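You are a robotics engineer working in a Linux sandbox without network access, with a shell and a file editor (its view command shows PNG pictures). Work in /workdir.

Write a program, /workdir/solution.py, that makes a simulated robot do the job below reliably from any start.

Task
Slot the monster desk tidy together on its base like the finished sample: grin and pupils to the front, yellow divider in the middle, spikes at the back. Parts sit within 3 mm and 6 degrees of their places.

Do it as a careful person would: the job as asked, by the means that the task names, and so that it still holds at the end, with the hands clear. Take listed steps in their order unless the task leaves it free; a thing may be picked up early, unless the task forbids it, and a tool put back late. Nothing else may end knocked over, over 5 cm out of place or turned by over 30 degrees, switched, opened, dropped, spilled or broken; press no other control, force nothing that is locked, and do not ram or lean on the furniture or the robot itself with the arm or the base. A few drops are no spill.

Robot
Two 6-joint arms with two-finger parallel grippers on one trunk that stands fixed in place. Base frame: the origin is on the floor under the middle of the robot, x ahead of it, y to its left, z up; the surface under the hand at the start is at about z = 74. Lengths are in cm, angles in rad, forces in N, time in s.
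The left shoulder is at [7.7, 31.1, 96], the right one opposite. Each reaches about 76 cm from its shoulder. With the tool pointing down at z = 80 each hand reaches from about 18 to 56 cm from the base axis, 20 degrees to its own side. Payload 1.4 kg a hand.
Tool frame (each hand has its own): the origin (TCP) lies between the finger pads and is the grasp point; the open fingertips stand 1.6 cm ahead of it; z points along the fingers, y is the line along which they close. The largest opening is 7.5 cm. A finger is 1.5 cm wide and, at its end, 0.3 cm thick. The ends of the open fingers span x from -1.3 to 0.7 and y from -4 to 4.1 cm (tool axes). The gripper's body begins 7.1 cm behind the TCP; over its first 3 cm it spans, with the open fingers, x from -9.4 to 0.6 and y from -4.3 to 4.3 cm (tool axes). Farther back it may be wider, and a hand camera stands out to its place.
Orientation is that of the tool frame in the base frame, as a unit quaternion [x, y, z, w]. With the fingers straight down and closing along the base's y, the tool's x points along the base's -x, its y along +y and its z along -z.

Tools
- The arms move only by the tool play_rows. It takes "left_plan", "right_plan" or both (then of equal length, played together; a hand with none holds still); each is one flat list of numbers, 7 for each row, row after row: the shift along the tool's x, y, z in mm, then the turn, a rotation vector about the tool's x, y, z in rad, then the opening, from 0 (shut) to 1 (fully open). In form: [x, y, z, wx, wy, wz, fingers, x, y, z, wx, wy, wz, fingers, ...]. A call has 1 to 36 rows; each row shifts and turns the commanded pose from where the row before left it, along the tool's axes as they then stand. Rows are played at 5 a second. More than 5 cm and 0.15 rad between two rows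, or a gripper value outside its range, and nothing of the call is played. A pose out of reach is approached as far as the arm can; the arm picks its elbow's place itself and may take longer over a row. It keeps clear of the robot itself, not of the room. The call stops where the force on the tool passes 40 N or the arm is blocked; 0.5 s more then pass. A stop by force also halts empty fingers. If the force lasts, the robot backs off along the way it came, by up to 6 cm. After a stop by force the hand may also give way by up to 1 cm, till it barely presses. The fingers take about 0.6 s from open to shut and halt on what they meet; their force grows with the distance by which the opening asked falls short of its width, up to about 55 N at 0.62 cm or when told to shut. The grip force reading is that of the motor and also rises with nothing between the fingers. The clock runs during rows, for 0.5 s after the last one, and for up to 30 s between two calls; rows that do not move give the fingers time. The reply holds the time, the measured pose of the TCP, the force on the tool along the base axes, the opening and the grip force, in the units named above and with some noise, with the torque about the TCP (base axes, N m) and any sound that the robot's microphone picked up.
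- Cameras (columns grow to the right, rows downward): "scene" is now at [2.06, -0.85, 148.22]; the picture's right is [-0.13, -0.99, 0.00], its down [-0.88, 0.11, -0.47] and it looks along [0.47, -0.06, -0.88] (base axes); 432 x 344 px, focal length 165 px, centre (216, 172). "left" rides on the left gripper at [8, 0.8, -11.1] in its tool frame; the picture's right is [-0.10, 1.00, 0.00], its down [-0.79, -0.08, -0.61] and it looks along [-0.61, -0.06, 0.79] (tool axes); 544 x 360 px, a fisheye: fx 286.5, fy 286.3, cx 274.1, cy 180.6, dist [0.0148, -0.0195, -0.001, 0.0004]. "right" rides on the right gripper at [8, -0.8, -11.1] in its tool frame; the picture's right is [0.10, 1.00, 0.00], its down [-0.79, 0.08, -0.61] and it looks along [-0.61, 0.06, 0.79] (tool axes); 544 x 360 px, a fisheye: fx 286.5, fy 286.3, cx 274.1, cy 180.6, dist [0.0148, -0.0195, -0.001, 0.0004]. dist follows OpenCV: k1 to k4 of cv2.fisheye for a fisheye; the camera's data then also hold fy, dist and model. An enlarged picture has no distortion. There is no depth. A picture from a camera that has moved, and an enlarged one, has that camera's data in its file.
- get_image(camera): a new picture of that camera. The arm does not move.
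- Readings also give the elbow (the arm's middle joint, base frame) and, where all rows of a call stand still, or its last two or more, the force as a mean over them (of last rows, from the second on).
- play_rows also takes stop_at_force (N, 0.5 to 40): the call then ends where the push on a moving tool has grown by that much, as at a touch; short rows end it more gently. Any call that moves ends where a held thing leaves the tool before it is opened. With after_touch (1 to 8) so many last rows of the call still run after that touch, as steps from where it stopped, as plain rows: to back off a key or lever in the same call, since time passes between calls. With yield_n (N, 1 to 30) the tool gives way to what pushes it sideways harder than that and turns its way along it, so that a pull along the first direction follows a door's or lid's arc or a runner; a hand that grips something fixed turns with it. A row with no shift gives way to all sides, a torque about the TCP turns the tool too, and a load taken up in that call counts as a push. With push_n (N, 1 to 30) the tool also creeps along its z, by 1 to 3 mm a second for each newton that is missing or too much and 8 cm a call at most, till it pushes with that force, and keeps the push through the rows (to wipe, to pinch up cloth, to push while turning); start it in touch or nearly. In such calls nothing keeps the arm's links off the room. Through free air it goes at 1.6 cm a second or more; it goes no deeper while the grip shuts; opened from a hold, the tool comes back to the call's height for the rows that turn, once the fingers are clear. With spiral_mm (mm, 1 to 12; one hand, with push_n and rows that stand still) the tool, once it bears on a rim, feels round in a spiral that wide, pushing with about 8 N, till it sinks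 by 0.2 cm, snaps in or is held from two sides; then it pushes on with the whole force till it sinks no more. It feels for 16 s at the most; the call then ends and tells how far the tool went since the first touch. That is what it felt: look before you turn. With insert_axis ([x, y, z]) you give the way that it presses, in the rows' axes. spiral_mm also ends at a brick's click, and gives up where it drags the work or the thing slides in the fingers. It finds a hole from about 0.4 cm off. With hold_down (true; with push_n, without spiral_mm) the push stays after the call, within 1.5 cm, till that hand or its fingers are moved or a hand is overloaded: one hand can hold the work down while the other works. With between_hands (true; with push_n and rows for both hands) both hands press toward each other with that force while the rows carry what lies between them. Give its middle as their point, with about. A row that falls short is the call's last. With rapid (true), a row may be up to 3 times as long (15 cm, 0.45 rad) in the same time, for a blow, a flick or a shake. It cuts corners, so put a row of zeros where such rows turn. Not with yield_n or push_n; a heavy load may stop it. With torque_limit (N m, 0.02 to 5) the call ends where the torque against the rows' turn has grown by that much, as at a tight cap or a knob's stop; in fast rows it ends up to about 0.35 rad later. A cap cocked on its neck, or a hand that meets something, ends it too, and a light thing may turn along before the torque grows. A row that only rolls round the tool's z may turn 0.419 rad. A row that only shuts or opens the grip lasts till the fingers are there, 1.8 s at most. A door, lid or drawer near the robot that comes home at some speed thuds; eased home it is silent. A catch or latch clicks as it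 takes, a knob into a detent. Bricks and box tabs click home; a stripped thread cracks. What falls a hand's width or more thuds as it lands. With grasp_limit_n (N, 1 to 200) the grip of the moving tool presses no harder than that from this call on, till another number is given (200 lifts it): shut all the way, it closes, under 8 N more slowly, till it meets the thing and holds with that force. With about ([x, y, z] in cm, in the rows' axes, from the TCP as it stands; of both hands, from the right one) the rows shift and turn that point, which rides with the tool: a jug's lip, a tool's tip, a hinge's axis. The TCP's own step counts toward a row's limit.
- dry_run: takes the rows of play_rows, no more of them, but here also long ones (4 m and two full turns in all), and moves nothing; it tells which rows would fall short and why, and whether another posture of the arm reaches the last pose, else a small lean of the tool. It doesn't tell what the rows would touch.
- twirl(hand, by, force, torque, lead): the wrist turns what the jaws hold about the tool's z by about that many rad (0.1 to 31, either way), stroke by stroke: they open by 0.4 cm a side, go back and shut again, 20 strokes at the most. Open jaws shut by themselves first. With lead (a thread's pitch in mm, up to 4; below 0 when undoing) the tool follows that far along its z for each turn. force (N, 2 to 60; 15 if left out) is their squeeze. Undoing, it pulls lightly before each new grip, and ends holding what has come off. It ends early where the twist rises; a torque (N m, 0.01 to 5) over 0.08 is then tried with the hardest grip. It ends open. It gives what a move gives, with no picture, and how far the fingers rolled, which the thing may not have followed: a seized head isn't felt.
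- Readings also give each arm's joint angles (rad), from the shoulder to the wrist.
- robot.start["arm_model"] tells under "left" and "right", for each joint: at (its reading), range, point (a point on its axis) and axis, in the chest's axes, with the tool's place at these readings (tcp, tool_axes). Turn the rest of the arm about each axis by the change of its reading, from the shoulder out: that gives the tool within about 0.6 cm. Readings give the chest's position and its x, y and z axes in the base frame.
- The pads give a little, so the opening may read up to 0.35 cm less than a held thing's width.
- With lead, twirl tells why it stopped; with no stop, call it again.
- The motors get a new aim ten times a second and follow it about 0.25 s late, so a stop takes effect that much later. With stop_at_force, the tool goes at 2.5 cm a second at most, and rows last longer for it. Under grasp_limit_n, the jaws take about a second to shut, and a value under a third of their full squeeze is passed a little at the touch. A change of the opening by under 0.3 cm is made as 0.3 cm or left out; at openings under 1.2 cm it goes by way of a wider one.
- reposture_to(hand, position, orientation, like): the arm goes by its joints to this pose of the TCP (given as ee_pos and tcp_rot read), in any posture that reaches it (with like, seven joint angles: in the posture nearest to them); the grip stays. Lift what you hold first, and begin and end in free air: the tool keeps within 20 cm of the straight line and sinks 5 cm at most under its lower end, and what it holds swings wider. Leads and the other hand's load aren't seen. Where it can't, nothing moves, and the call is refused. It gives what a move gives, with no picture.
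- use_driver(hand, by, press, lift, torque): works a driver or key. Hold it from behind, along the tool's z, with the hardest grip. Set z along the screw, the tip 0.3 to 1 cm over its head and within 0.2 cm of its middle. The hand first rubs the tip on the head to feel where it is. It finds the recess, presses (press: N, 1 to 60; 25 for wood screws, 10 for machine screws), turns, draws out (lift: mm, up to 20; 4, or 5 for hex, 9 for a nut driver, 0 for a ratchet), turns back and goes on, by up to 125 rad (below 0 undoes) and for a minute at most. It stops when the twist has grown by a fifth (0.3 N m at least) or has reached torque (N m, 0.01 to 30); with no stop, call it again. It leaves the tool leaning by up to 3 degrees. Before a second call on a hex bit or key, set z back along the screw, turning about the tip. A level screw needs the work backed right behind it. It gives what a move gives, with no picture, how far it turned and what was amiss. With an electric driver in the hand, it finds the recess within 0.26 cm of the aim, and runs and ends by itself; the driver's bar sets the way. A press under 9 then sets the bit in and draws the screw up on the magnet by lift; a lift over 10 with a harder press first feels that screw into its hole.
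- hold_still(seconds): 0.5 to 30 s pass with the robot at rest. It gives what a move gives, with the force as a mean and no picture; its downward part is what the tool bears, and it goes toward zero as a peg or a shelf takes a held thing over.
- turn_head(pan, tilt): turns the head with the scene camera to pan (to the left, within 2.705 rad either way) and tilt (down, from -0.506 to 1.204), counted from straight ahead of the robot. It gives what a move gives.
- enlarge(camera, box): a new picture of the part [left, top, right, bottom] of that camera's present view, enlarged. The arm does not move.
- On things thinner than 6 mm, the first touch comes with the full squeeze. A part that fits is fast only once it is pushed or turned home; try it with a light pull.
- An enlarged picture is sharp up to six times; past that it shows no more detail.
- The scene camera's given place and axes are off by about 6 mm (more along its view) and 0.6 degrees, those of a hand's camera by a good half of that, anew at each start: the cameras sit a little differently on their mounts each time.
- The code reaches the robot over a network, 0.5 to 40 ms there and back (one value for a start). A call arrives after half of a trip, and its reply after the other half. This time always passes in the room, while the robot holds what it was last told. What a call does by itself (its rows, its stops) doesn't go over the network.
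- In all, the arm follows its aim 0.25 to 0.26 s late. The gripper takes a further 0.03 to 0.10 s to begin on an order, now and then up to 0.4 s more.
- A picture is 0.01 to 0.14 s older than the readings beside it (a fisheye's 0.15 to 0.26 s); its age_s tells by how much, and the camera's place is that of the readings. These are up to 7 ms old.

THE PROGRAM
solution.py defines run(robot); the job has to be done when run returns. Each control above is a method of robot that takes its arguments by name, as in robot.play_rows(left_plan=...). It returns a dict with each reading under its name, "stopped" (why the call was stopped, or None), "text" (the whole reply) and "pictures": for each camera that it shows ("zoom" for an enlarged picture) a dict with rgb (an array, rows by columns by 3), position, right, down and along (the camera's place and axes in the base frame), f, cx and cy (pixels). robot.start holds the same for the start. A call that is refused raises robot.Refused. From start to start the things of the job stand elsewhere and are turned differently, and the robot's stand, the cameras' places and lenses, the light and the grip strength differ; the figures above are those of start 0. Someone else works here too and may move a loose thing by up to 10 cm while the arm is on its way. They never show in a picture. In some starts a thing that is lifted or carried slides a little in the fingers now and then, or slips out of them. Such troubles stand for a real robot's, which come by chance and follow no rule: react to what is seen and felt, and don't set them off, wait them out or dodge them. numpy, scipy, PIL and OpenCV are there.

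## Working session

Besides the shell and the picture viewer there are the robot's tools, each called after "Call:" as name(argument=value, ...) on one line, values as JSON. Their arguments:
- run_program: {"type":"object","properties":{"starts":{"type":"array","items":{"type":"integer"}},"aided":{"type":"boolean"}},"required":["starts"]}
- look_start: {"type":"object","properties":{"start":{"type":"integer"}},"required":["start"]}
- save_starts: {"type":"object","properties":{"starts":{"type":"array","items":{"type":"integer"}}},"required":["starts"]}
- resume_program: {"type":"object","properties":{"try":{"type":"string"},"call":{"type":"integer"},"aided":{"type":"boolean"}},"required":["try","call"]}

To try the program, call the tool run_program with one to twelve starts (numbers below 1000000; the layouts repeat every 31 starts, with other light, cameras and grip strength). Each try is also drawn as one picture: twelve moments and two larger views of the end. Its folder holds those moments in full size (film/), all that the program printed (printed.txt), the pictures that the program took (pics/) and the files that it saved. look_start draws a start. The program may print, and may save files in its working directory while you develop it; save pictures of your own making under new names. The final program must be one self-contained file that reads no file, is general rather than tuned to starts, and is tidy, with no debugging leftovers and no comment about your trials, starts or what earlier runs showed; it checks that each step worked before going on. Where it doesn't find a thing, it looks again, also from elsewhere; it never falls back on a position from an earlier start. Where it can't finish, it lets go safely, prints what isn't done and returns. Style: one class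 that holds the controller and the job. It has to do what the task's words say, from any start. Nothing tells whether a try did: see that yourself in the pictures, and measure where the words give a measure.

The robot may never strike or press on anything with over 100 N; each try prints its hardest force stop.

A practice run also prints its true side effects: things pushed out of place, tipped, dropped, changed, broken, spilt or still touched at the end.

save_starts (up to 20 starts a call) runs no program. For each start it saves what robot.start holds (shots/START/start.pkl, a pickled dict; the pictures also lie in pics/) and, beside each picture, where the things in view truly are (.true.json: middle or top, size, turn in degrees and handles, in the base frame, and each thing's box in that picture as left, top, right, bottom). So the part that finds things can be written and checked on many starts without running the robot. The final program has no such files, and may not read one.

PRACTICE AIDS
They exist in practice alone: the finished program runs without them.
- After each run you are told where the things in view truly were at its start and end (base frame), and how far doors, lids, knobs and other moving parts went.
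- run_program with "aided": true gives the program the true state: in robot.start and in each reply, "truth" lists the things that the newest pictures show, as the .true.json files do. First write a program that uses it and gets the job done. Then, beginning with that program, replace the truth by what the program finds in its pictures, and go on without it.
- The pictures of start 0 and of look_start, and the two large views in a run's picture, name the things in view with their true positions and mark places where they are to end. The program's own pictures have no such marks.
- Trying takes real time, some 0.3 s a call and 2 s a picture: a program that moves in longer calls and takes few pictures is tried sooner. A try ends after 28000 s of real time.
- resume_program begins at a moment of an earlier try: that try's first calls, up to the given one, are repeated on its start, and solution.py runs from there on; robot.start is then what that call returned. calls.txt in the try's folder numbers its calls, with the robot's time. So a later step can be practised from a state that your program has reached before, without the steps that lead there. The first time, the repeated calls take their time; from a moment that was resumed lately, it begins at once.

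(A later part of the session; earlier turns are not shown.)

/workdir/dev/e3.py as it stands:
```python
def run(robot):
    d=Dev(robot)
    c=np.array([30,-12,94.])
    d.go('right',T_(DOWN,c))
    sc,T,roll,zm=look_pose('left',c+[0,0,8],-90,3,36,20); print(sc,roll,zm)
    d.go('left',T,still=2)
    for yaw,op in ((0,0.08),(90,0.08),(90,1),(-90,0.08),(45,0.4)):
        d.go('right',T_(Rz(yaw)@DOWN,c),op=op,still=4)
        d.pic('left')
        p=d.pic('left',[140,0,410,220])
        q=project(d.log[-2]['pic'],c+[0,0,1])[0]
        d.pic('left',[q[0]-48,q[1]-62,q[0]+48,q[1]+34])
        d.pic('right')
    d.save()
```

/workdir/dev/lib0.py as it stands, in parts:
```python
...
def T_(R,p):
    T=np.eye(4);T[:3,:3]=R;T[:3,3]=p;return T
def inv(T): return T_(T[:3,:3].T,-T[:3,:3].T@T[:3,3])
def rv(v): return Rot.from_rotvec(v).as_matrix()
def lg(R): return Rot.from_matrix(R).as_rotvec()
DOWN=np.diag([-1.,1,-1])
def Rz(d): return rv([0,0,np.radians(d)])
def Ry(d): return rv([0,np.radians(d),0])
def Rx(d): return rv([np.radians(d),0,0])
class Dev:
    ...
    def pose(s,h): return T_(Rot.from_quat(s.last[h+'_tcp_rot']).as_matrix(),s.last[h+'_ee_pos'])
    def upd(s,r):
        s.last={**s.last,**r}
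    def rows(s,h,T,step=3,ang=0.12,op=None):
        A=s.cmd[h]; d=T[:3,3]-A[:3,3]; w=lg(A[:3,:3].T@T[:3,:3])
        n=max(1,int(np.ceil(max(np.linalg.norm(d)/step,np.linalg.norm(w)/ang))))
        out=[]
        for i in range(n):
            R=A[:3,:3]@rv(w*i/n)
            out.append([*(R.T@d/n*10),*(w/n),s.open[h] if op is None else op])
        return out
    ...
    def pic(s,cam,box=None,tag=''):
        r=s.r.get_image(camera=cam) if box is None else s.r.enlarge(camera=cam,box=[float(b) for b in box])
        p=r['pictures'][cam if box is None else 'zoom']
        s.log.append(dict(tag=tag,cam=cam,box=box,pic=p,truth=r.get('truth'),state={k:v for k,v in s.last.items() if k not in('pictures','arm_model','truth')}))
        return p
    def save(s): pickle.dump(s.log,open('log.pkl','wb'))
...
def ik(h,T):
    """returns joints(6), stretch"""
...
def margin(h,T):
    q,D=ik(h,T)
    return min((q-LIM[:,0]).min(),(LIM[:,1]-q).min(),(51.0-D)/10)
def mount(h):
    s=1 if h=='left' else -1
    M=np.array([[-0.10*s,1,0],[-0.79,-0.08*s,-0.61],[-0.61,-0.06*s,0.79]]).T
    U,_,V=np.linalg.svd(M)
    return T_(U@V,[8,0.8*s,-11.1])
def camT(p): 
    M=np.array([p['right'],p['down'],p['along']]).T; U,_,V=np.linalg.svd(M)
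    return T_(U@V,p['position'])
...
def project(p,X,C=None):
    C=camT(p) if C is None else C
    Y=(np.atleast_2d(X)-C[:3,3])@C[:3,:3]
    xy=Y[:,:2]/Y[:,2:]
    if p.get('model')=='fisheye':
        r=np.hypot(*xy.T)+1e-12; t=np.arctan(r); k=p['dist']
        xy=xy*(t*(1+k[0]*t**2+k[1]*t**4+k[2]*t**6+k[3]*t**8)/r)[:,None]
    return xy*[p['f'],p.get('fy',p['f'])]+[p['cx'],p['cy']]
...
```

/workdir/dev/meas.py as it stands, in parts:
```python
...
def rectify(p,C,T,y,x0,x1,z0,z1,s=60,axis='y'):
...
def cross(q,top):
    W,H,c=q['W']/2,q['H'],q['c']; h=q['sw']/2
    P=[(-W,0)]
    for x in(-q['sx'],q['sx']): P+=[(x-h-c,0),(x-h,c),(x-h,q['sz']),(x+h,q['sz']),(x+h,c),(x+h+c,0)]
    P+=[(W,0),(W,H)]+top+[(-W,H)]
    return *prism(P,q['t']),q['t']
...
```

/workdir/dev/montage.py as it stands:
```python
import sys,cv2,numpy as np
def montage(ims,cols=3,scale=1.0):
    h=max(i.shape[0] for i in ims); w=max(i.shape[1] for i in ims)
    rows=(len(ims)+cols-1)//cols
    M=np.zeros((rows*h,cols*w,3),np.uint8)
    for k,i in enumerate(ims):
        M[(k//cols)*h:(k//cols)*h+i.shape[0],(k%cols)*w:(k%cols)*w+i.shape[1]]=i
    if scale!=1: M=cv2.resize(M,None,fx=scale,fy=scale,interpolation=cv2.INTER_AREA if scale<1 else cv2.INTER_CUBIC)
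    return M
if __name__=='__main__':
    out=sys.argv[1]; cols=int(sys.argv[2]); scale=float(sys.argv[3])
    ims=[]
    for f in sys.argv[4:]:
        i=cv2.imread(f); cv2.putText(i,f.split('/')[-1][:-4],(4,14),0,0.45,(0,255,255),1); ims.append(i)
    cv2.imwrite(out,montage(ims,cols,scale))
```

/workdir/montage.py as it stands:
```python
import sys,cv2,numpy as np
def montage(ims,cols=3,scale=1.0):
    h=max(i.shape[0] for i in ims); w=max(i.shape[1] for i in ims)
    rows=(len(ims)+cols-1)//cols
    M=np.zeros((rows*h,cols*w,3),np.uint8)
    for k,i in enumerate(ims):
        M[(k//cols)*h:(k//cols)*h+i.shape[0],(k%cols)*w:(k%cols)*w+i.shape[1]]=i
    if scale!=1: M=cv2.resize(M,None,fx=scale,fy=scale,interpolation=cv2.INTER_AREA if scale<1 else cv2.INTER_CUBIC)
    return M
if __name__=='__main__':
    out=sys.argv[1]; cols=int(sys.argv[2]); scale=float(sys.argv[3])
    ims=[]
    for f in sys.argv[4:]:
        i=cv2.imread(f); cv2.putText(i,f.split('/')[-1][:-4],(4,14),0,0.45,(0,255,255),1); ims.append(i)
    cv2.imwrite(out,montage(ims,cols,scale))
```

Call:
run_program(starts=[0])

```text
start 0: the program crashed; ended at 9 s after 6 calls; force stops 0; side effects: none; picture: runs/007_start0/film.png
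truly, at the start (base frame, cm): side panel middle [39.5, 14.5, 79.2], turned -90.0 degrees; side panel middle [39.5, 29.0, 79.2], turned -90.0 degrees; spiked panel middle [52.0, 30.0, 80.9], turned -90.0 degrees; divider panel middle [55.5, 14.5, 78.9], turned -90.0 degrees; face panel middle [41.0, -20.5, 79.5], turned -90.0 degrees; wooden eye middle [31.0, -39.4, 76.4], turned -152.0 degrees; wooden eye middle [46.9, -17.8, 76.4], turned 0.0 degrees; finished desk tidy middle [53.3, -35.5, 81.6], turned -90.0 degrees; red jumper middle [48.3, -69.9, 76.7], its own corners (two of the hem, then the upper outer ends) [[49.2, -60.6, 74.5], [53.5, -81.1, 74.2], [47.2, -72.0, 74.1], [46.0, -70.7, 74.1]], the middle of its top edge [55.5, -72.4, 74.2], 15% lying open
truly, at the end (base frame, cm): side panel middle [39.5, 14.5, 79.2], turned -90.0 degrees; side panel middle [39.5, 29.0, 79.2], turned -90.0 degrees; spiked panel middle [52.0, 30.0, 80.9], turned -90.0 degrees; divider panel middle [55.5, 14.5, 78.9], turned -90.0 degrees; face panel middle [41.0, -20.5, 79.5], turned -90.0 degrees; wooden eye middle [31.0, -39.4, 76.4], turned -152.0 degrees; wooden eye middle [46.9, -17.8, 76.4], turned 0.0 degrees; desk tidy base middle [45.5, -3.0, 75.6], turned -90.0 degrees; desk tidy project board middle [44.5, -3.0, 75.4], turned -90.0 degrees; finished desk tidy middle [53.3, -35.5, 81.6], turned -90.0 degrees
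go right t 2.9 cmd [ 30. -12.  94.] err [-0.4   0.09  0.11] rot [0.115 0.344 0.229] F [-2.5, -1.3, -1.1] w 7.51 None []
0.2 0 100.77769380957314
go left t 7.1 cmd [ 29.993  10.727 107.488] err [-0.023 -0.007  0.122] rot [ 0.266 -0.085  0.076] F [2.2, 1.0, 1.4] w 7.51 None []
go right t 9.0 cmd [ 30. -12.  94.] err [-0.27  0.08  0.02] rot [0.229 0.229 0.115] F [-0.3, 0.9, 0.6] w 0.68 None []
Traceback (most recent call last):
  File "solution.py", line 114, in run
    d.pic('left',[q[0]-48,q[1]-62,q[0]+48,q[1]+34])
    ~~~~~^^^^^^^^^^^^^^^^^^^^^^^^^^^^^^^^^^^^^^^^^^
  File "solution.py", line 41, in pic
    r=s.r.get_image(camera=cam) if box is None else s.r.enlarge(camera=cam,box=[float(b) for b in box])
                                                    ~~~~~~~~~~~^^^^^^^^^^^^^^^^^^^^^^^^^^^^^^^^^^^^^^^^
Refused: -36.47956590258994 is not a number from 0 to 360
```

```bash
cd /workdir; sed -i 's/c+\[0,0,8\],-90,3,36,20/c+[0,0,9],-90,8,36,-3/; s/\[q\[0\]-48,q\[1\]-62,q\[0\]+48,q\[1\]+34\]/[q[0]-50,max(0,q[1]-25),q[0]+50,max(0,q[1]-25)+100]/; s/\[140,0,410,220\]/[150,60,400,310]/' dev/e3.py; cat dev/lib0.py dev/e3.py > solution.py
```

```text
(no output)
```

Call:
run_program(starts=[0], aided=true)

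```text
start 0: the program ran to its end; ended at 27 s after 27 calls; force stops 0; side effects: none; picture: runs/008_start0/film.png
truly, at the start (base frame, cm): side panel middle [39.5, 14.5, 79.2], turned -90.0 degrees; side panel middle [39.5, 29.0, 79.2], turned -90.0 degrees; spiked panel middle [52.0, 30.0, 80.9], turned -90.0 degrees; divider panel middle [55.5, 14.5, 78.9], turned -90.0 degrees; face panel middle [41.0, -20.5, 79.5], turned -90.0 degrees; wooden eye middle [31.0, -39.4, 76.4], turned -152.0 degrees; wooden eye middle [46.9, -17.8, 76.4], turned 0.0 degrees; finished desk tidy middle [53.3, -35.5, 81.6], turned -90.0 degrees; red jumper middle [48.3, -69.9, 76.7], its own corners (two of the hem, then the upper outer ends) [[49.2, -60.6, 74.5], [53.5, -81.1, 74.2], [47.2, -72.0, 74.1], [46.0, -70.7, 74.1]], the middle of its top edge [55.5, -72.4, 74.2], 15% lying open
truly, at the end (base frame, cm): side panel middle [39.5, 14.5, 79.2], turned -90.0 degrees; side panel middle [39.5, 29.0, 79.2], turned -90.0 degrees; spiked panel middle [52.0, 30.0, 80.9], turned -90.0 degrees; divider panel middle [55.5, 14.5, 78.9], turned -90.0 degrees; face panel middle [41.0, -20.5, 79.5], turned -90.0 degrees; wooden eye middle [31.0, -39.4, 76.4], turned -152.0 degrees; wooden eye middle [46.9, -17.8, 76.4], turned 0.0 degrees; desk tidy base middle [45.5, -3.0, 75.6], turned -90.0 degrees; desk tidy project board middle [44.5, -3.0, 75.4], turned -90.0 degrees; finished desk tidy middle [53.3, -35.5, 81.6], turned -90.0 degrees
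go right t 3.0 cmd [ 30. -12.  94.] err [-0.41  0.12  0.02] rot [0.229 0.229 0.229] F [-2.2, -1.1, -0.8] w 7.51 None []
0.2 0 103.51801407883765
go left t 6.7 cmd [ 29.993  10.282 104.985] err [-0.053  0.088 -0.045] rot [0.196 0.387 0.389] F [0.3, 0.2, 0.1] w 7.51 None []
go right t 8.6 cmd [ 30. -12.  94.] err [-0.22  0.09  0.02] rot [0.    0.    0.115] F [0.1, -0.3, -0.5] w 0.68 None []
go right t 12.8 cmd [ 30. -12.  94.] err [-0.02  0.04 -0.1 ] rot [-0.243  0.243 -0.486] F [-0.3, 1.2, 0.1] w 0.68 None []
go right t 14.9 cmd [ 30. -12.  94.] err [-0.04 -0.01 -0.08] rot [-0.081  0.243  0.   ] F [0.2, 1.1, 0.1] w 7.51 None []
go right t 21.8 cmd [ 30. -12.  94.] err [ 0.01 -0.12 -0.08] rot [-0.     0.324  1.783] F [0.8, -0.1, -0.3] w 0.58 None []
go right t 27.2 cmd [ 30. -12.  94.] err [-0.04 -0.15  0.  ] rot [ 0.088 -0.212  1.156] F [-0.5, -0.3, 0.0] w 2.96 None []
```

```bash
cd /workdir; cat > dev/t3.py <<'E'
exec(open('dev/meas.py').read())
from montage import montage
L=pickle.load(open('runs/008_start0/log.pkl','rb'))
ims=[]
for k in (0,1,2):
    e=L[4*k]; st=e['state']; T=T_(Rot.from_quat(st['right_tcp_rot']).as_matrix(),st['right_ee_pos'])@T_(Rx(180),[0,0,0])
    if k: T=T@T_(Rz(90),[0,0,0])
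    p=L[4*k+1]['pic']; ims.append(rectify(p,camT(p),T,0,-14,14,-3,25,s=22))
for k in (0,1,2):
    e=L[4*k]; st=e['state']; T=T_(Rot.from_quat(st['right_tcp_rot']).as_matrix(),st['right_ee_pos'])@T_(Rx(180),[0,0,0])
    if k: T=T@T_(Rz(90),[0,0,0])
    p=L[4*k+2]['pic']; ims.append(rectify(p,camT(p),T,0,-7,7,-3,11,s=44))
cv2.imwrite('v/m.png',montage(ims,3))
E
python3 dev/t3.py
```

```text
(no output)
```

View /workdir/v/m.png

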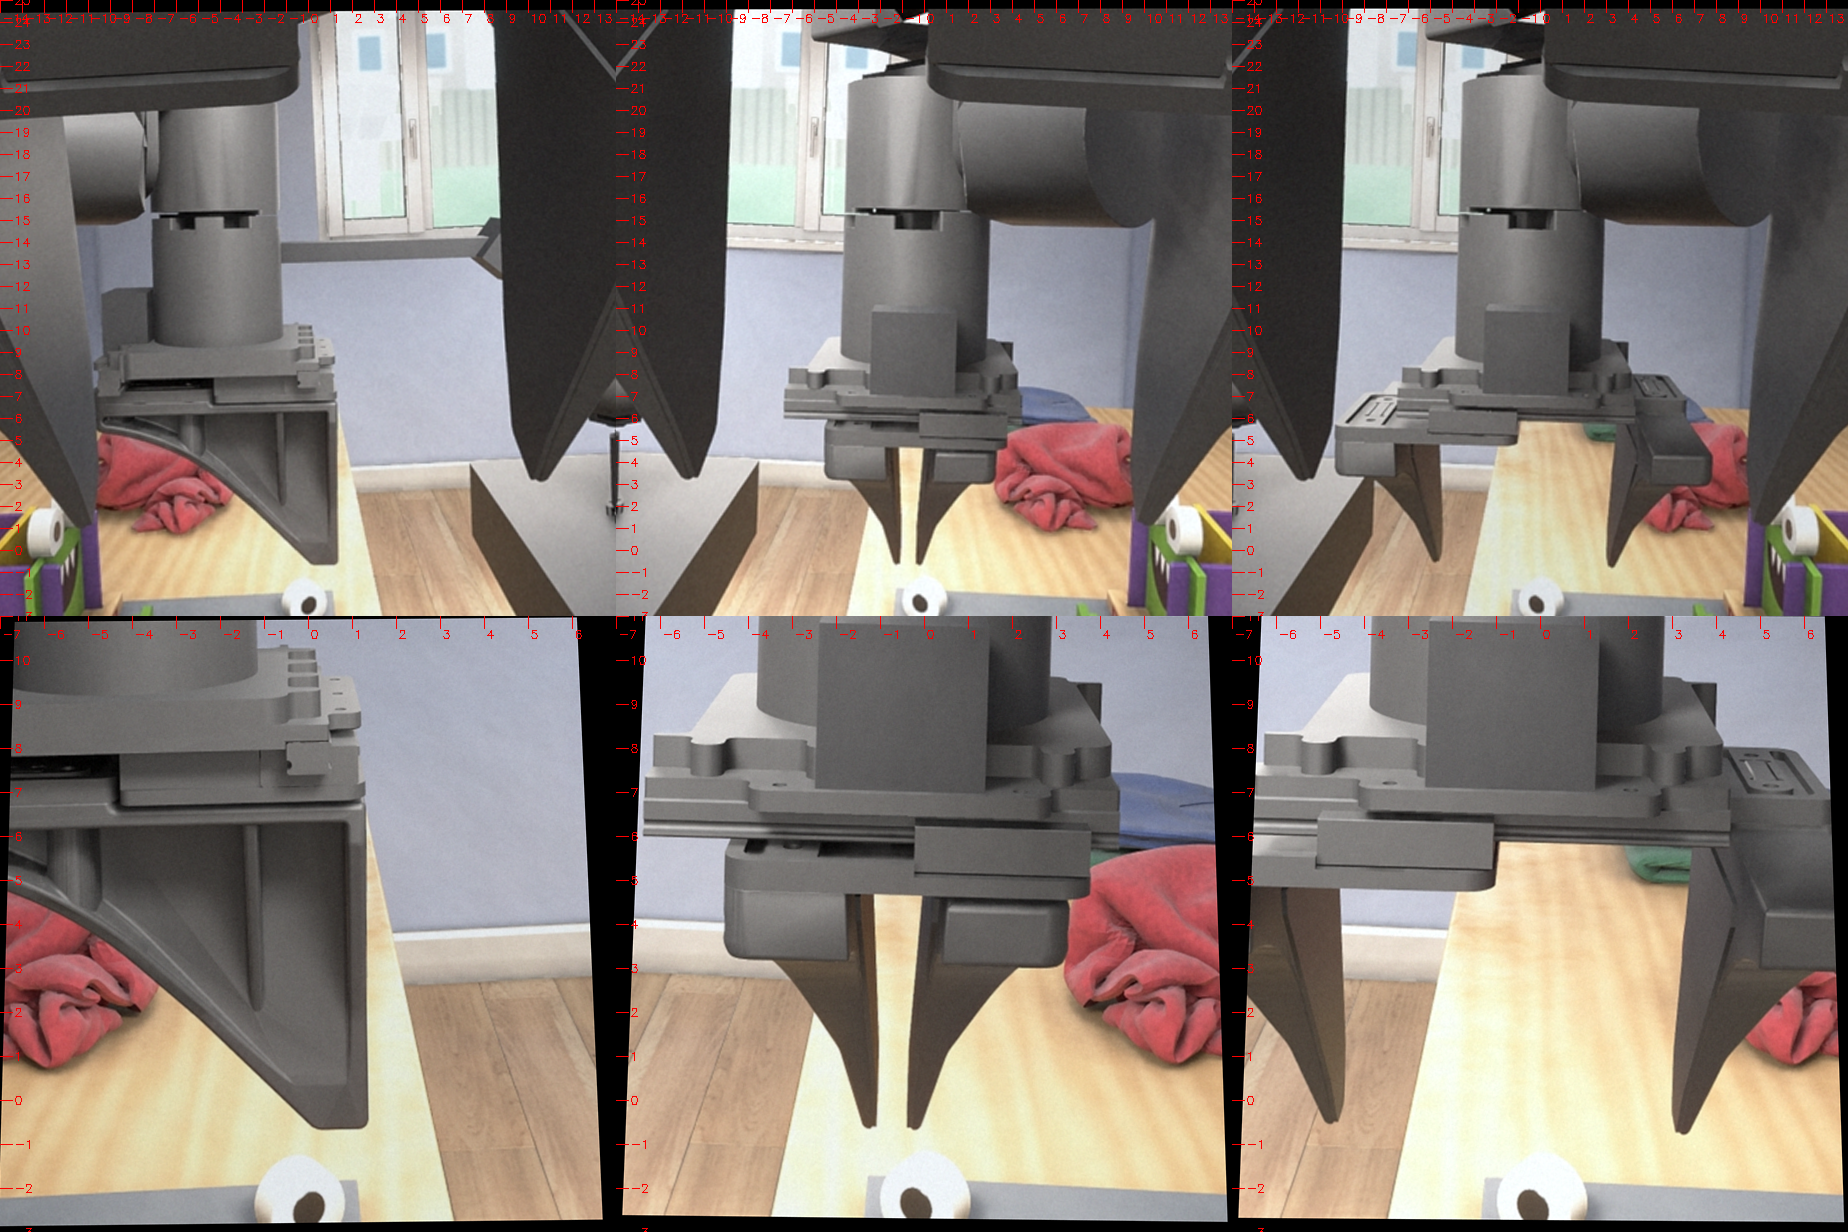

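```bash
cd /workdir; python3 - <<'E'
import pickle,cv2,numpy as np,sys
sys.path.insert(0,'dev')
from montage import montage
ims=[]
for s in range(0,24):
    st=pickle.load(open(f'shots/{s}/start.pkl','rb'))
    p=st['pictures']['scene']; print(s,p['f'],p['rgb'].shape,st['pictures']['left']['f'],st['pictures']['left']['rgb'].shape,end=' | ')
    ims.append(p['rgb'][60:260,:,::-1].copy())
cv2.imwrite('v/m.png',montage(ims,4))
E
```

```text
0 164.9 (344, 432, 3) 286.5 (360, 544, 3) | 1 198.1 (344, 432, 3) 286.5 (360, 544, 3) | 2 218.1 (344, 432, 3) 286.5 (360, 544, 3) | 3 217.4 (344, 432, 3) 286.5 (360, 544, 3) | 4 190.4 (344, 432, 3) 286.5 (360, 544, 3) | 5 200.5 (344, 432, 3) 286.5 (360, 544, 3) | 6 166.8 (344, 432, 3) 286.5 (360, 544, 3) | 7 173.4 (344, 432, 3) 286.5 (360, 544, 3) | 8 172.6 (344, 432, 3) 286.5 (360, 544, 3) | 9 181.5 (344, 432, 3) 286.5 (360, 544, 3) | 10 178.6 (344, 432, 3) 286.5 (360, 544, 3) | 11 189.9 (344, 432, 3) 286.5 (360, 544, 3) | 12 222.0 (344, 432, 3) 286.5 (360, 544, 3) | 13 187.5 (344, 432, 3) 286.5 (360, 544, 3) | 14 161.9 (344, 432, 3) 286.5 (360, 544, 3) | 15 166.0 (344, 432, 3) 286.5 (360, 544, 3) | 16 224.6 (344, 432, 3) 286.5 (360, 544, 3) | 17 188.6 (344, 432, 3) 286.5 (360, 544, 3) | 18 222.2 (344, 432, 3) 286.5 (360, 544, 3) | 19 210.8 (344, 432, 3) 286.5 (360, 544, 3) | 20 185.8 (344, 432, 3) 286.5 (360, 544, 3) | 21 198.8 (344, 432, 3) 286.5 (360, 544, 3) | 22 176.2 (344, 432, 3) 286.5 (360, 544, 3) | 23 202.4 (344, 432, 3) 286.5 (360, 544, 3) | 
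```

View /workdir/v/m.png

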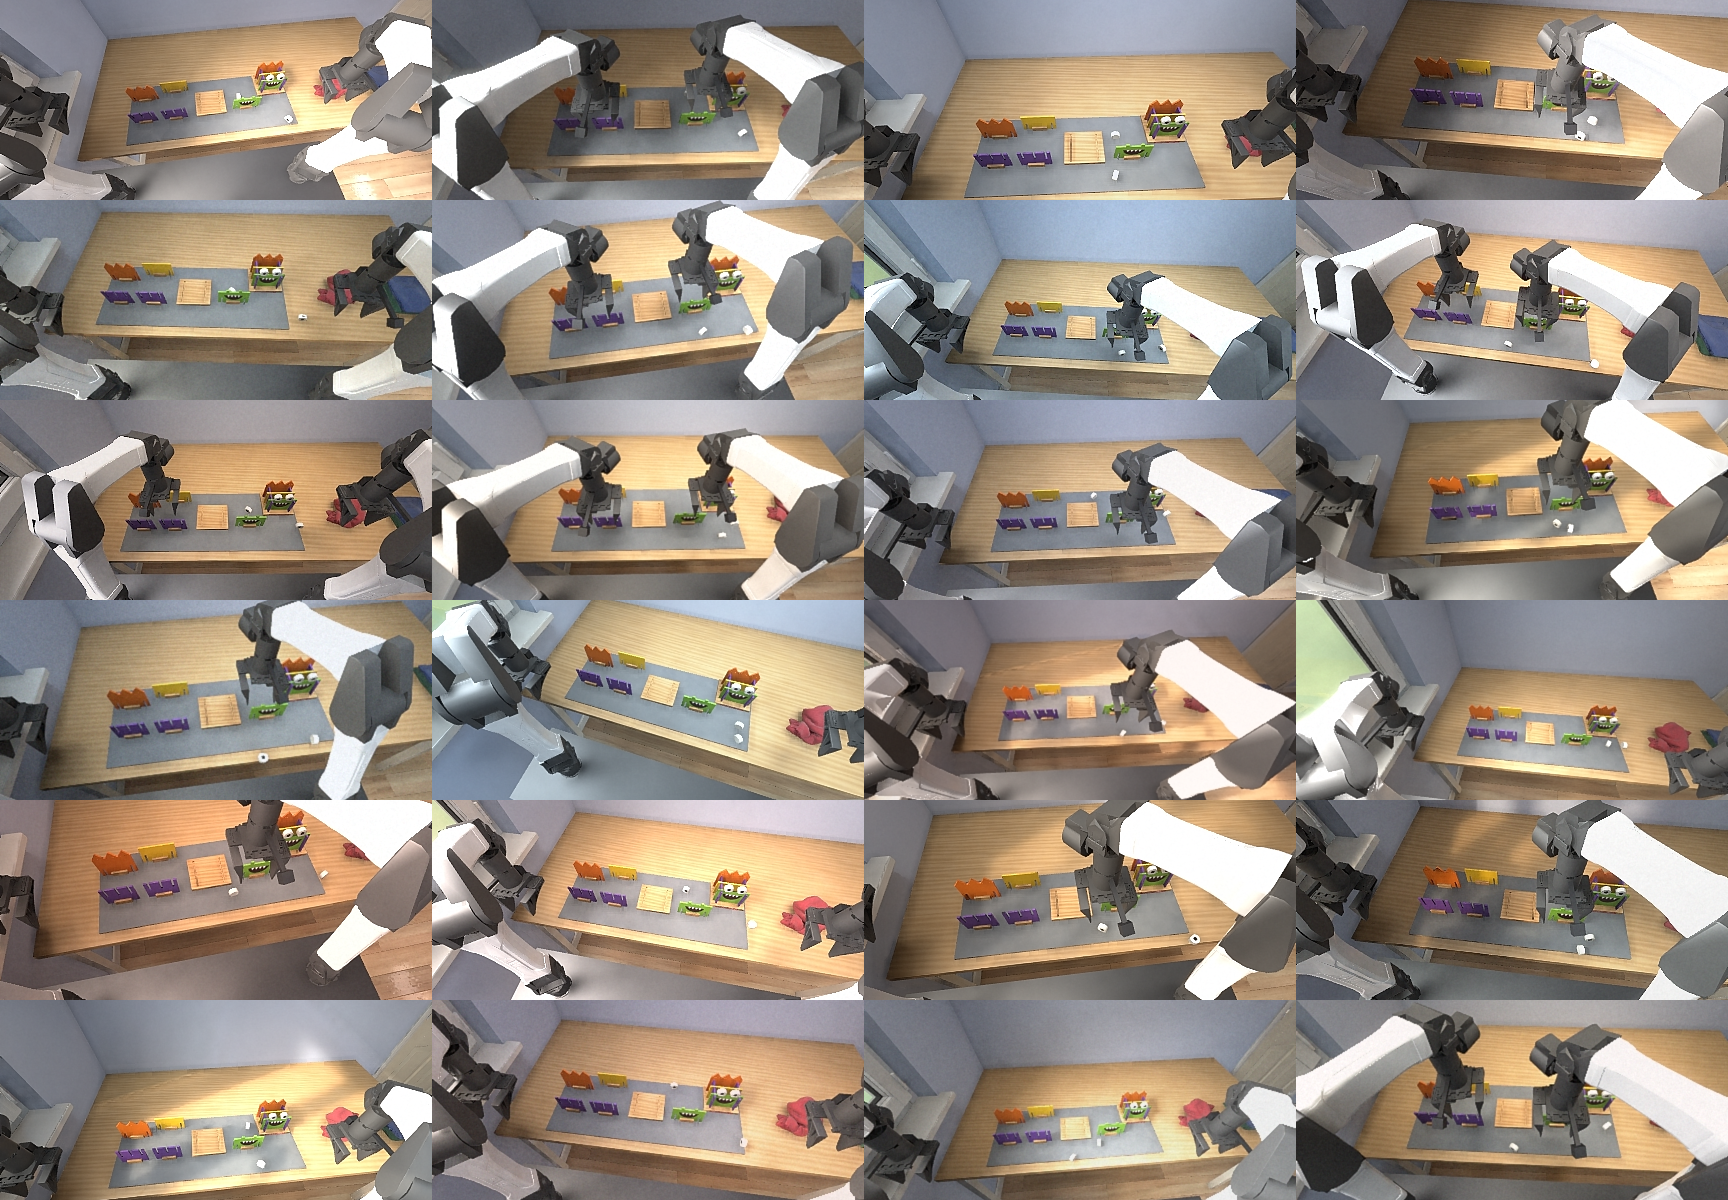

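```bash
cd /workdir; cat >> dev/lib0.py <<'E'
def fk(h,q):
    s=1 if h=='left' else -1; az=-s*q[0]; rad=np.array([np.cos(az),np.sin(az),0]); lat=np.array([-np.sin(az),np.cos(az),0]); up=np.array([0,0,1.])
    d=lambda a:np.sin(a)*rad+np.cos(a)*up
    u=d(q[1]+q[2]+q[3]); W=np.array([6,30*s,96])+2*rad+26.4*d(q[1])+25.22*d(q[1]+q[2]-0.24)+7.39*u
    sd=s*(q[4]-np.pi/2); z=np.cos(sd)*u+np.sin(sd)*lat; x0=np.cross(lat,u); x=x0*np.cos(q[5])-s*np.cross(z,x0)*np.sin(q[5])
    return T_(np.array([x,np.cross(z,x),z]).T,W+4.4*x+16.63*z)
def jgo(d,h,T,still=2,**kw):
    A=d.pose(h); q0=ik(h,A)[0]; q1=ik(h,T)[0]; rows=[]
    n=max(2,int(np.abs(q1-q0).max()/0.06)+1)
    for i in range(1,n+1):
        B=fk(h,q0+(q1-q0)*i/n) if i<n else T; D=inv(A)@B; w=lg(D[:3,:3]); k=int(max(np.linalg.norm(w)/0.145,np.linalg.norm(D[:3,3])/4.8))+1
        for j in range(k): rows.append([*(rv(w*j/k).T@D[:3,3]*10/k),*(w/k),d.open[h]])
        A=B
    rows+=[[0,0,0,0,0,0,d.open[h]]]*still
    for i in range(0,len(rows),36):
        r=d.r.play_rows(**{h+'_plan':[float(x) for row in rows[i:i+36] for x in row]},**kw); d.upd(r)
    d.cmd[h]=T.copy(); P=d.pose(h)
    print('jgo',h,'err',P[:3,3]-T[:3,3],'rot',np.degrees(lg(P[:3,:3]@T[:3,:3].T)),r['stopped'])
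E
cat > dev/e4.py <<'E'
def run(robot):
    d=Dev(robot); rng=np.random.default_rng(int(robot.start['left_ee_pos'][0]*100))
    f=[t for t in robot.start['truth'] if t['name']=='face panel'][0]; B=np.array(f['centre'])+[4.5,17.5,-4.6]
    park={h:T_(DOWN,[20,42*s,97]) for h,s in(('left',1),('right',-1))}
    for h in park: jgo(d,h,park[h])
    d.upd(robot.turn_head(pan=0.0,tilt=1.05))
    p=d.pic('scene',tag='scene')
    for y in(-36,-12,12,36):
        c=project(p,[B[0]-2,y,78])[0]; w=p['f']*0.26; d.pic('scene',[c[0]-w,c[1]-w*0.8,c[0]+w,c[1]+w*0.8],tag='tile')
    for h in park:
        n=0
        for _ in range(3000):
            tg=B+([[-6,24,4],[0,6,2],[3,24,4]] if h=='left' else [[-2,-9,3],[0,0,2],[2,-24,5]])[rng.integers(3)]
            al=rng.uniform(0,55); R=Rz(rng.uniform(-110,110))@Ry(-al)@DOWN@Rz(rng.uniform(-30,30))
            C=R@mount(h)[:3,:3]; v=C@np.array([0,-0.3,0.95]); T=T_(C,tg-v*rng.uniform(24,32))@inv(mount(h))
            if margin(h,T)<0.08 or T[2,3]<92 or abs(T[1,3])>45 or T[0,3]<22: continue
            q0=ik(h,d.pose(h))[0]; q1=ik(h,T)[0]
            if min(fk(h,q0+(q1-q0)*t)[2,3] for t in np.linspace(0,1,15))<91.9: continue
            if abs((T@[-4.4,0,-24,1])[1])>48: continue
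            jgo(d,h,T); d.pic(h,tag='cal'); 
            if n%3==0: d.pic(h,[144,10,404,270],tag='calz')
            n+=1
            if n>=14: break
        jgo(d,h,park[h])
    d.save()
E
cat dev/lib0.py dev/e4.py > solution.py
```

```text
(no output)
```

Call:
run_program(starts=[0,4,7,12,13,15,16,17,18,19,20,22], aided=true)

```text
start 0: the program ran to its end; ended at 146 s after 80 calls; force stops 0; side effects: none; picture: runs/009_start0/film.png
truly, at the start (base frame, cm): side panel middle [39.5, 14.5, 79.2], turned -90.0 degrees; side panel middle [39.5, 29.0, 79.2], turned -90.0 degrees; spiked panel middle [52.0, 30.0, 80.9], turned -90.0 degrees; divider panel middle [55.5, 14.5, 78.9], turned -90.0 degrees; face panel middle [41.0, -20.5, 79.5], turned -90.0 degrees; wooden eye middle [31.0, -39.4, 76.4], turned -152.0 degrees; wooden eye middle [46.9, -17.8, 76.4], turned 0.0 degrees; finished desk tidy middle [53.3, -35.5, 81.6], turned -90.0 degrees; red jumper middle [48.3, -69.9, 76.7], its own corners (two of the hem, then the upper outer ends) [[49.2, -60.6, 74.5], [53.5, -81.1, 74.2], [47.2, -72.0, 74.1], [46.0, -70.7, 74.1]], the middle of its top edge [55.5, -72.4, 74.2], 15% lying open
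truly, at the end (base frame, cm): side panel middle [39.5, 14.5, 79.2], turned -90.0 degrees; side panel middle [39.5, 29.0, 79.2], turned -90.0 degrees; spiked panel middle [52.0, 30.0, 80.9], turned -90.0 degrees; divider panel middle [55.5, 14.5, 78.9], turned -90.0 degrees; face panel middle [41.0, -20.5, 79.5], turned -90.0 degrees; wooden eye middle [31.0, -39.4, 76.4], turned -152.0 degrees; wooden eye middle [46.9, -17.8, 76.4], turned 0.0 degrees; finished desk tidy middle [53.3, -35.5, 81.6], turned -90.0 degrees; red jumper middle [48.3, -69.9, 76.7], its own corners (two of the hem, then the upper outer ends) [[49.2, -60.6, 74.5], [53.5, -81.1, 74.2], [47.2, -72.0, 74.1], [46.0, -70.7, 74.1]], the middle of its top edge [55.5, -72.4, 74.2], 15% lying open
truly, parts that move: second right window handle turns from 0 (shut) to 90 (open) degrees: 0 at the start, 0 to 0 on the way, 0 at the end
jgo left err [-0.13  0.06  0.05] rot [0.115 0.115 0.115] None
jgo right err [-0.03  0.   -0.08] rot [-0.115  0.344 -0.229] None
jgo left err [0.095 0.046 0.22 ] rot [ 0.061 -0.102  0.125] None
jgo left err [-0.04  -0.216 -0.209] rot [-0.08  -0.539 -0.227] None
jgo left err [ 0.178 -0.128  0.094] rot [-0.362  0.406 -0.1  ] None
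jgo left err [-0.124  0.071 -0.263] rot [0.309 0.86  0.136] None
jgo left err [0.008 0.076 0.069] rot [ 0.049 -0.27  -0.088] None
jgo left err [-0.1    0.002 -0.219] rot [ 0.191 -0.304  0.28 ] None
jgo left err [ 0.058 -0.068  0.327] rot [-0.415 -0.113 -0.223] None
jgo left err [-0.052  0.137 -0.003] rot [ 0.27   0.15  -0.015] None
jgo left err [0.016 0.006 0.245] rot [ 0.053 -0.566 -0.228] None
jgo left err [ 0.055  0.141 -0.12 ] rot [0.11  0.321 0.613] None
jgo left err [ 0.06  -0.345 -0.283] rot [-0.528  0.566 -0.788] None
jgo left err [0.014 0.256 0.268] rot [ 0.131 -0.731  0.368] None
jgo left err [0.031 0.034 0.034] rot [-0.251  0.231  0.249] None
jgo left err [-0.09  -0.188  0.009] rot [ 0.723 -0.349 -0.507] None
jgo left err [0.19 0.07 0.04] rot [-0.344  0.573  0.115] None
jgo right err [-0.15  -0.18   0.134] rot [-0.102  0.038  0.272] None
jgo right err [0.257 0.179 0.132] rot [ 0.202 -0.467 -0.033] None
jgo right err [-0.052  0.076  0.12 ] rot [-0.171 -0.376  0.499] None
jgo right err [-0.145  0.187 -0.347] rot [-0.147  0.794 -0.766] None
jgo right err [ 0.069 -0.156  0.335] rot [ 0.323 -0.346  0.213] None
jgo right err [ 0.078 -0.053  0.001] rot [-0.219 -0.055 -0.228] None
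jgo right err [ 0.09   0.093 -0.34 ] rot [0.013 0.391 0.367] None
jgo right err [-0.038  0.061  0.177] rot [-0.244  0.236 -0.067] None
jgo right err [ 0.004 -0.104  0.13 ] rot [ 0.541 -0.87  -0.169] None
jgo right err [-0.03   0.128 -0.414] rot [-0.498  0.926  0.55 ] None
jgo right err [-0.013 -0.143  0.388] rot [ 0.377 -0.449 -0.226] None
jgo right err [ 0.426 -0.046 -0.145] rot [-0.346  0.416 -0.313] None
jgo right err [-0.271  0.045  0.385] rot [ 0.558 -0.588  0.207] None
jgo right err [-0.097  0.049 -0.336] rot [-0.434  0.434  0.018] None
jgo right err [ 0.33 -0.09  0.04] rot [ 0.229 -0.573  0.   ] None

start 4: the program ran to its end; ended at 137 s after 77 calls; force stops 0; side effects: none; picture: runs/009_start4/film.png
truly, at the start (base frame, cm): side panel middle [44.5, 29.5, 79.2], turned -90.0 degrees; side panel middle [44.5, 44.0, 79.2], turned -90.0 degrees; spiked panel middle [57.0, 45.0, 80.9], turned -90.0 degrees; divider panel middle [60.5, 29.5, 78.9], turned -90.0 degrees; face panel middle [46.0, -5.5, 79.5], turned -90.0 degrees; wooden eye middle [38.6, -34.9, 75.5], turned 82.0 degrees; wooden eye middle [50.9, -5.1, 76.4], turned -131.0 degrees; red jumper middle [53.3, -54.9, 76.7], its own corners (two of the hem, then the upper outer ends) [[54.2, -45.6, 74.5], [58.6, -66.1, 74.2], [52.2, -57.0, 74.1], [51.1, -55.7, 74.1]], the middle of its top edge [60.5, -57.3, 74.2], 15% lying open; finished desk tidy middle [58.3, -20.5, 81.6], turned -90.0 degrees
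truly, at the end (base frame, cm): side panel middle [44.5, 29.5, 79.2], turned -90.0 degrees; side panel middle [44.5, 44.0, 79.2], turned -90.0 degrees; spiked panel middle [57.0, 45.0, 80.9], turned -90.0 degrees; divider panel middle [60.5, 29.5, 78.9], turned -90.0 degrees; face panel middle [46.0, -5.5, 79.5], turned -90.0 degrees; wooden eye middle [38.6, -34.9, 75.5], turned 82.0 degrees; wooden eye middle [50.9, -5.1, 76.4], turned -131.0 degrees; red jumper middle [53.3, -54.9, 76.7], its own corners (two of the hem, then the upper outer ends) [[54.2, -45.6, 74.5], [58.6, -66.1, 74.2], [52.2, -57.0, 74.1], [51.1, -55.7, 74.1]], the middle of its top edge [60.5, -57.3, 74.2], 15% lying open
jgo left err [0.16 0.21 0.  ] rot [ 0.229 -0.458  0.   ] None
jgo right err [ 0.17 -0.14 -0.09] rot [-0.458  0.115 -0.344] None
jgo left err [-0.479 -0.254 -0.015] rot [-0.001  0.256  0.314] None
jgo left err [ 0.476 -0.102 -0.54 ] rot [-0.442  0.295 -0.301] None
jgo left err [-0.254  0.339  0.155] rot [0.669 0.18  0.027] None
jgo left err [ 0.171 -0.279  0.073] rot [-0.462 -0.385 -0.351] None
jgo left err [0.197 0.025 0.282] rot [ 0.041 -0.546  0.711] None
jgo left err [-0.077 -0.081 -0.258] rot [-0.288  1.118 -0.708] None
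jgo left err [0.128 0.113 0.225] rot [ 0.436 -0.78  -0.045] None
jgo left err [-0.129  0.016 -0.308] rot [-0.1    0.502  0.492] None
jgo left err [0.065 0.039 0.3  ] rot [-0.457 -0.87  -0.489] None
jgo left err [-0.171 -0.04  -0.307] rot [0.304 1.121 0.106] None
jgo left err [0.074 0.029 0.28 ] rot [-0.239 -0.806  0.029] None
jgo left err [-0.079  0.004 -0.219] rot [0.505 0.703 0.26 ] None
jgo left err [ 0.09  -0.072  0.187] rot [ 0.027 -0.45   0.037] None
jgo left err [ 0.193  0.11  -0.118] rot [-0.497 -0.074 -0.47 ] None
jgo left err [-0.01 -0.03  0.2 ] rot [ 0.229 -0.344  0.229] None
jgo right err [-0.34   0.37   0.598] rot [ 0.608 -0.206  0.697] None
jgo right err [-0.171  0.153 -0.173] rot [-0.234  0.431 -0.082] None
jgo right err [ 0.048 -0.304  0.284] rot [-0.047 -1.221 -0.539] None
jgo right err [-0.051  0.027  0.007] rot [-0.07   0.3    0.195] None
jgo right err [-0.002  0.038 -0.08 ] rot [-0.037  0.123 -0.055] None
jgo right err [-0.022 -0.018 -0.216] rot [0.441 0.831 0.159] None
jgo right err [ 0.105 -0.108  0.358] rot [-0.136 -0.806 -0.335] None
jgo right err [-0.054 -0.036 -0.379] rot [-0.227  0.801  0.341] None
jgo right err [ 0.135 -0.083  0.266] rot [ 0.103 -0.905 -0.467] None
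jgo right err [-0.129  0.245 -0.418] rot [-0.579  0.35   0.696] None
jgo right err [-0.088 -0.013  0.268] rot [ 0.125  0.159 -0.408] None
jgo right err [-0.034  0.044 -0.201] rot [0.48  0.436 0.663] None
jgo right err [ 0.073 -0.191  0.401] rot [-0.153 -0.884 -0.671] None
jgo right err [ 0.036  0.011 -0.048] rot [ 0.422  0.175 -0.096] None
jgo right err [ 0.19 -0.16 -0.07] rot [-0.344  0.     0.458] None

start 7: the program ran to its end; ended at 182 s after 83 calls; force stops 0; side effects: none; picture: runs/009_start7/film.png
truly, at the start (base frame, cm): side panel middle [34.5, 29.5, 79.2], turned -90.0 degrees; side panel middle [34.5, 44.0, 79.2], turned -90.0 degrees; spiked panel middle [47.0, 45.0, 80.9], turned -90.0 degrees; divider panel middle [50.5, 29.5, 78.9], turned -90.0 degrees; face panel middle [36.0, -5.5, 79.5], turned -90.0 degrees; wooden eye middle [26.1, 5.9, 76.4], turned -109.0 degrees; wooden eye middle [22.7, -30.4, 74.8], turned -30.0 degrees; desk tidy base middle [40.5, 12.0, 75.6], turned -90.0 degrees; desk tidy project board middle [39.5, 12.0, 75.4], turned -90.0 degrees; finished desk tidy middle [48.3, -20.5, 81.6], turned -90.0 degrees
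truly, at the end (base frame, cm): side panel middle [34.5, 29.5, 79.2], turned -90.0 degrees; side panel middle [34.5, 44.0, 79.2], turned -90.0 degrees; spiked panel middle [47.0, 45.0, 80.9], turned -90.0 degrees; divider panel middle [50.5, 29.5, 78.9], turned -90.0 degrees; face panel middle [36.0, -5.5, 79.5], turned -90.0 degrees; wooden eye middle [26.1, 5.9, 76.4], turned -109.0 degrees; wooden eye middle [22.7, -30.4, 74.8], turned -30.0 degrees; red jumper middle [43.3, -54.9, 76.7], its own corners (two of the hem, then the upper outer ends) [[44.2, -45.6, 74.5], [48.6, -66.1, 74.2], [42.2, -57.0, 74.1], [41.1, -55.7, 74.1]], the middle of its top edge [50.5, -57.3, 74.2], 15% lying open; finished desk tidy middle [48.3, -20.5, 81.6], turned -90.0 degrees; desk tidy project board middle [39.5, 12.0, 75.4], turned -90.0 degrees; desk tidy base middle [40.5, 12.0, 75.6], turned -90.0 degrees
jgo left err [0.12 0.09 0.18] rot [0.458 0.    0.115] None
jgo right err [-0.04 -0.02 -0.01] rot [-0.229  0.344  0.115] None
jgo left err [-0.426 -0.241 -0.145] rot [-0.793  0.076 -0.341] None
jgo left err [0.2   0.018 0.011] rot [0.486 0.178 0.511] None
jgo left err [-0.014  0.022 -0.16 ] rot [-0.61  -0.015 -0.443] None
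jgo left err [0.042 0.175 0.266] rot [0.819 0.296 0.316] None
jgo left err [ 0.049 -0.148  0.038] rot [-0.17  -0.535  0.051] None
jgo left err [-0.052  0.012  0.093] rot [-0.581  0.108 -0.51 ] None
jgo left err [ 0.177 -0.164  0.064] rot [ 0.077 -0.385  0.439] None
jgo left err [-0.221  0.16   0.146] rot [ 0.598  0.142 -0.22 ] None
jgo left err [ 0.036  0.038 -0.018] rot [-0.59  -0.381 -0.193] None
jgo left err [-0.218  0.062  0.016] rot [0.393 0.575 0.507] None
jgo left err [ 0.154 -0.07  -0.04 ] rot [ 0.158 -0.251 -0.494] None
jgo left err [-0.011  0.113  0.067] rot [0.04  0.338 0.728] None
jgo left err [-0.037 -0.284  0.078] rot [-0.637 -0.485 -0.651] None
jgo left err [0.118 0.24  0.029] rot [ 0.379 -0.097  0.508] None
jgo left err [0.3  0.17 0.11] rot [ 0.344  0.115 -0.573] None
jgo right err [-0.052  0.049  0.272] rot [ 0.402 -0.158 -0.037] None
jgo right err [ 0.135 -0.108 -0.012] rot [-0.443 -0.354 -0.481] None
jgo right err [0.007 0.03  0.225] rot [0.647 0.027 0.377] None
jgo right err [-0.016 -0.115 -0.363] rot [-1.103  0.33   0.303] None
jgo right err [-0.143  0.118  0.319] rot [ 0.892 -0.031 -0.516] None
jgo right err [ 0.039  0.093 -0.337] rot [-0.733  0.044  0.028] None
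jgo right err [-0.049 -0.145  0.291] rot [ 0.364 -0.52  -0.199] None
jgo right err [ 0.002  0.207 -0.357] rot [-0.397  0.753  0.196] None
jgo right err [0.071 0.081 0.312] rot [ 1.127 -0.556  0.742] None
jgo right err [ 0.022 -0.198 -0.032] rot [-0.292  0.572 -0.321] None
jgo right err [ 0.044 -0.022 -0.379] rot [-0.901 -0.179 -0.577] None
jgo right err [-0.162  0.055  0.455] rot [ 0.788 -0.316  0.333] None
jgo right err [ 0.094 -0.045 -0.086] rot [0.231 0.307 0.38 ] None
jgo right err [-0.16   0.027 -0.215] rot [-0.498  0.195  0.277] None
jgo right err [-0.05 -0.12  0.02] rot [-0.344 -0.344 -0.688] None

start 12: the program ran to its end; ended at 152 s after 80 calls; force stops 0; side effects: none; picture: runs/009_start12/film.png
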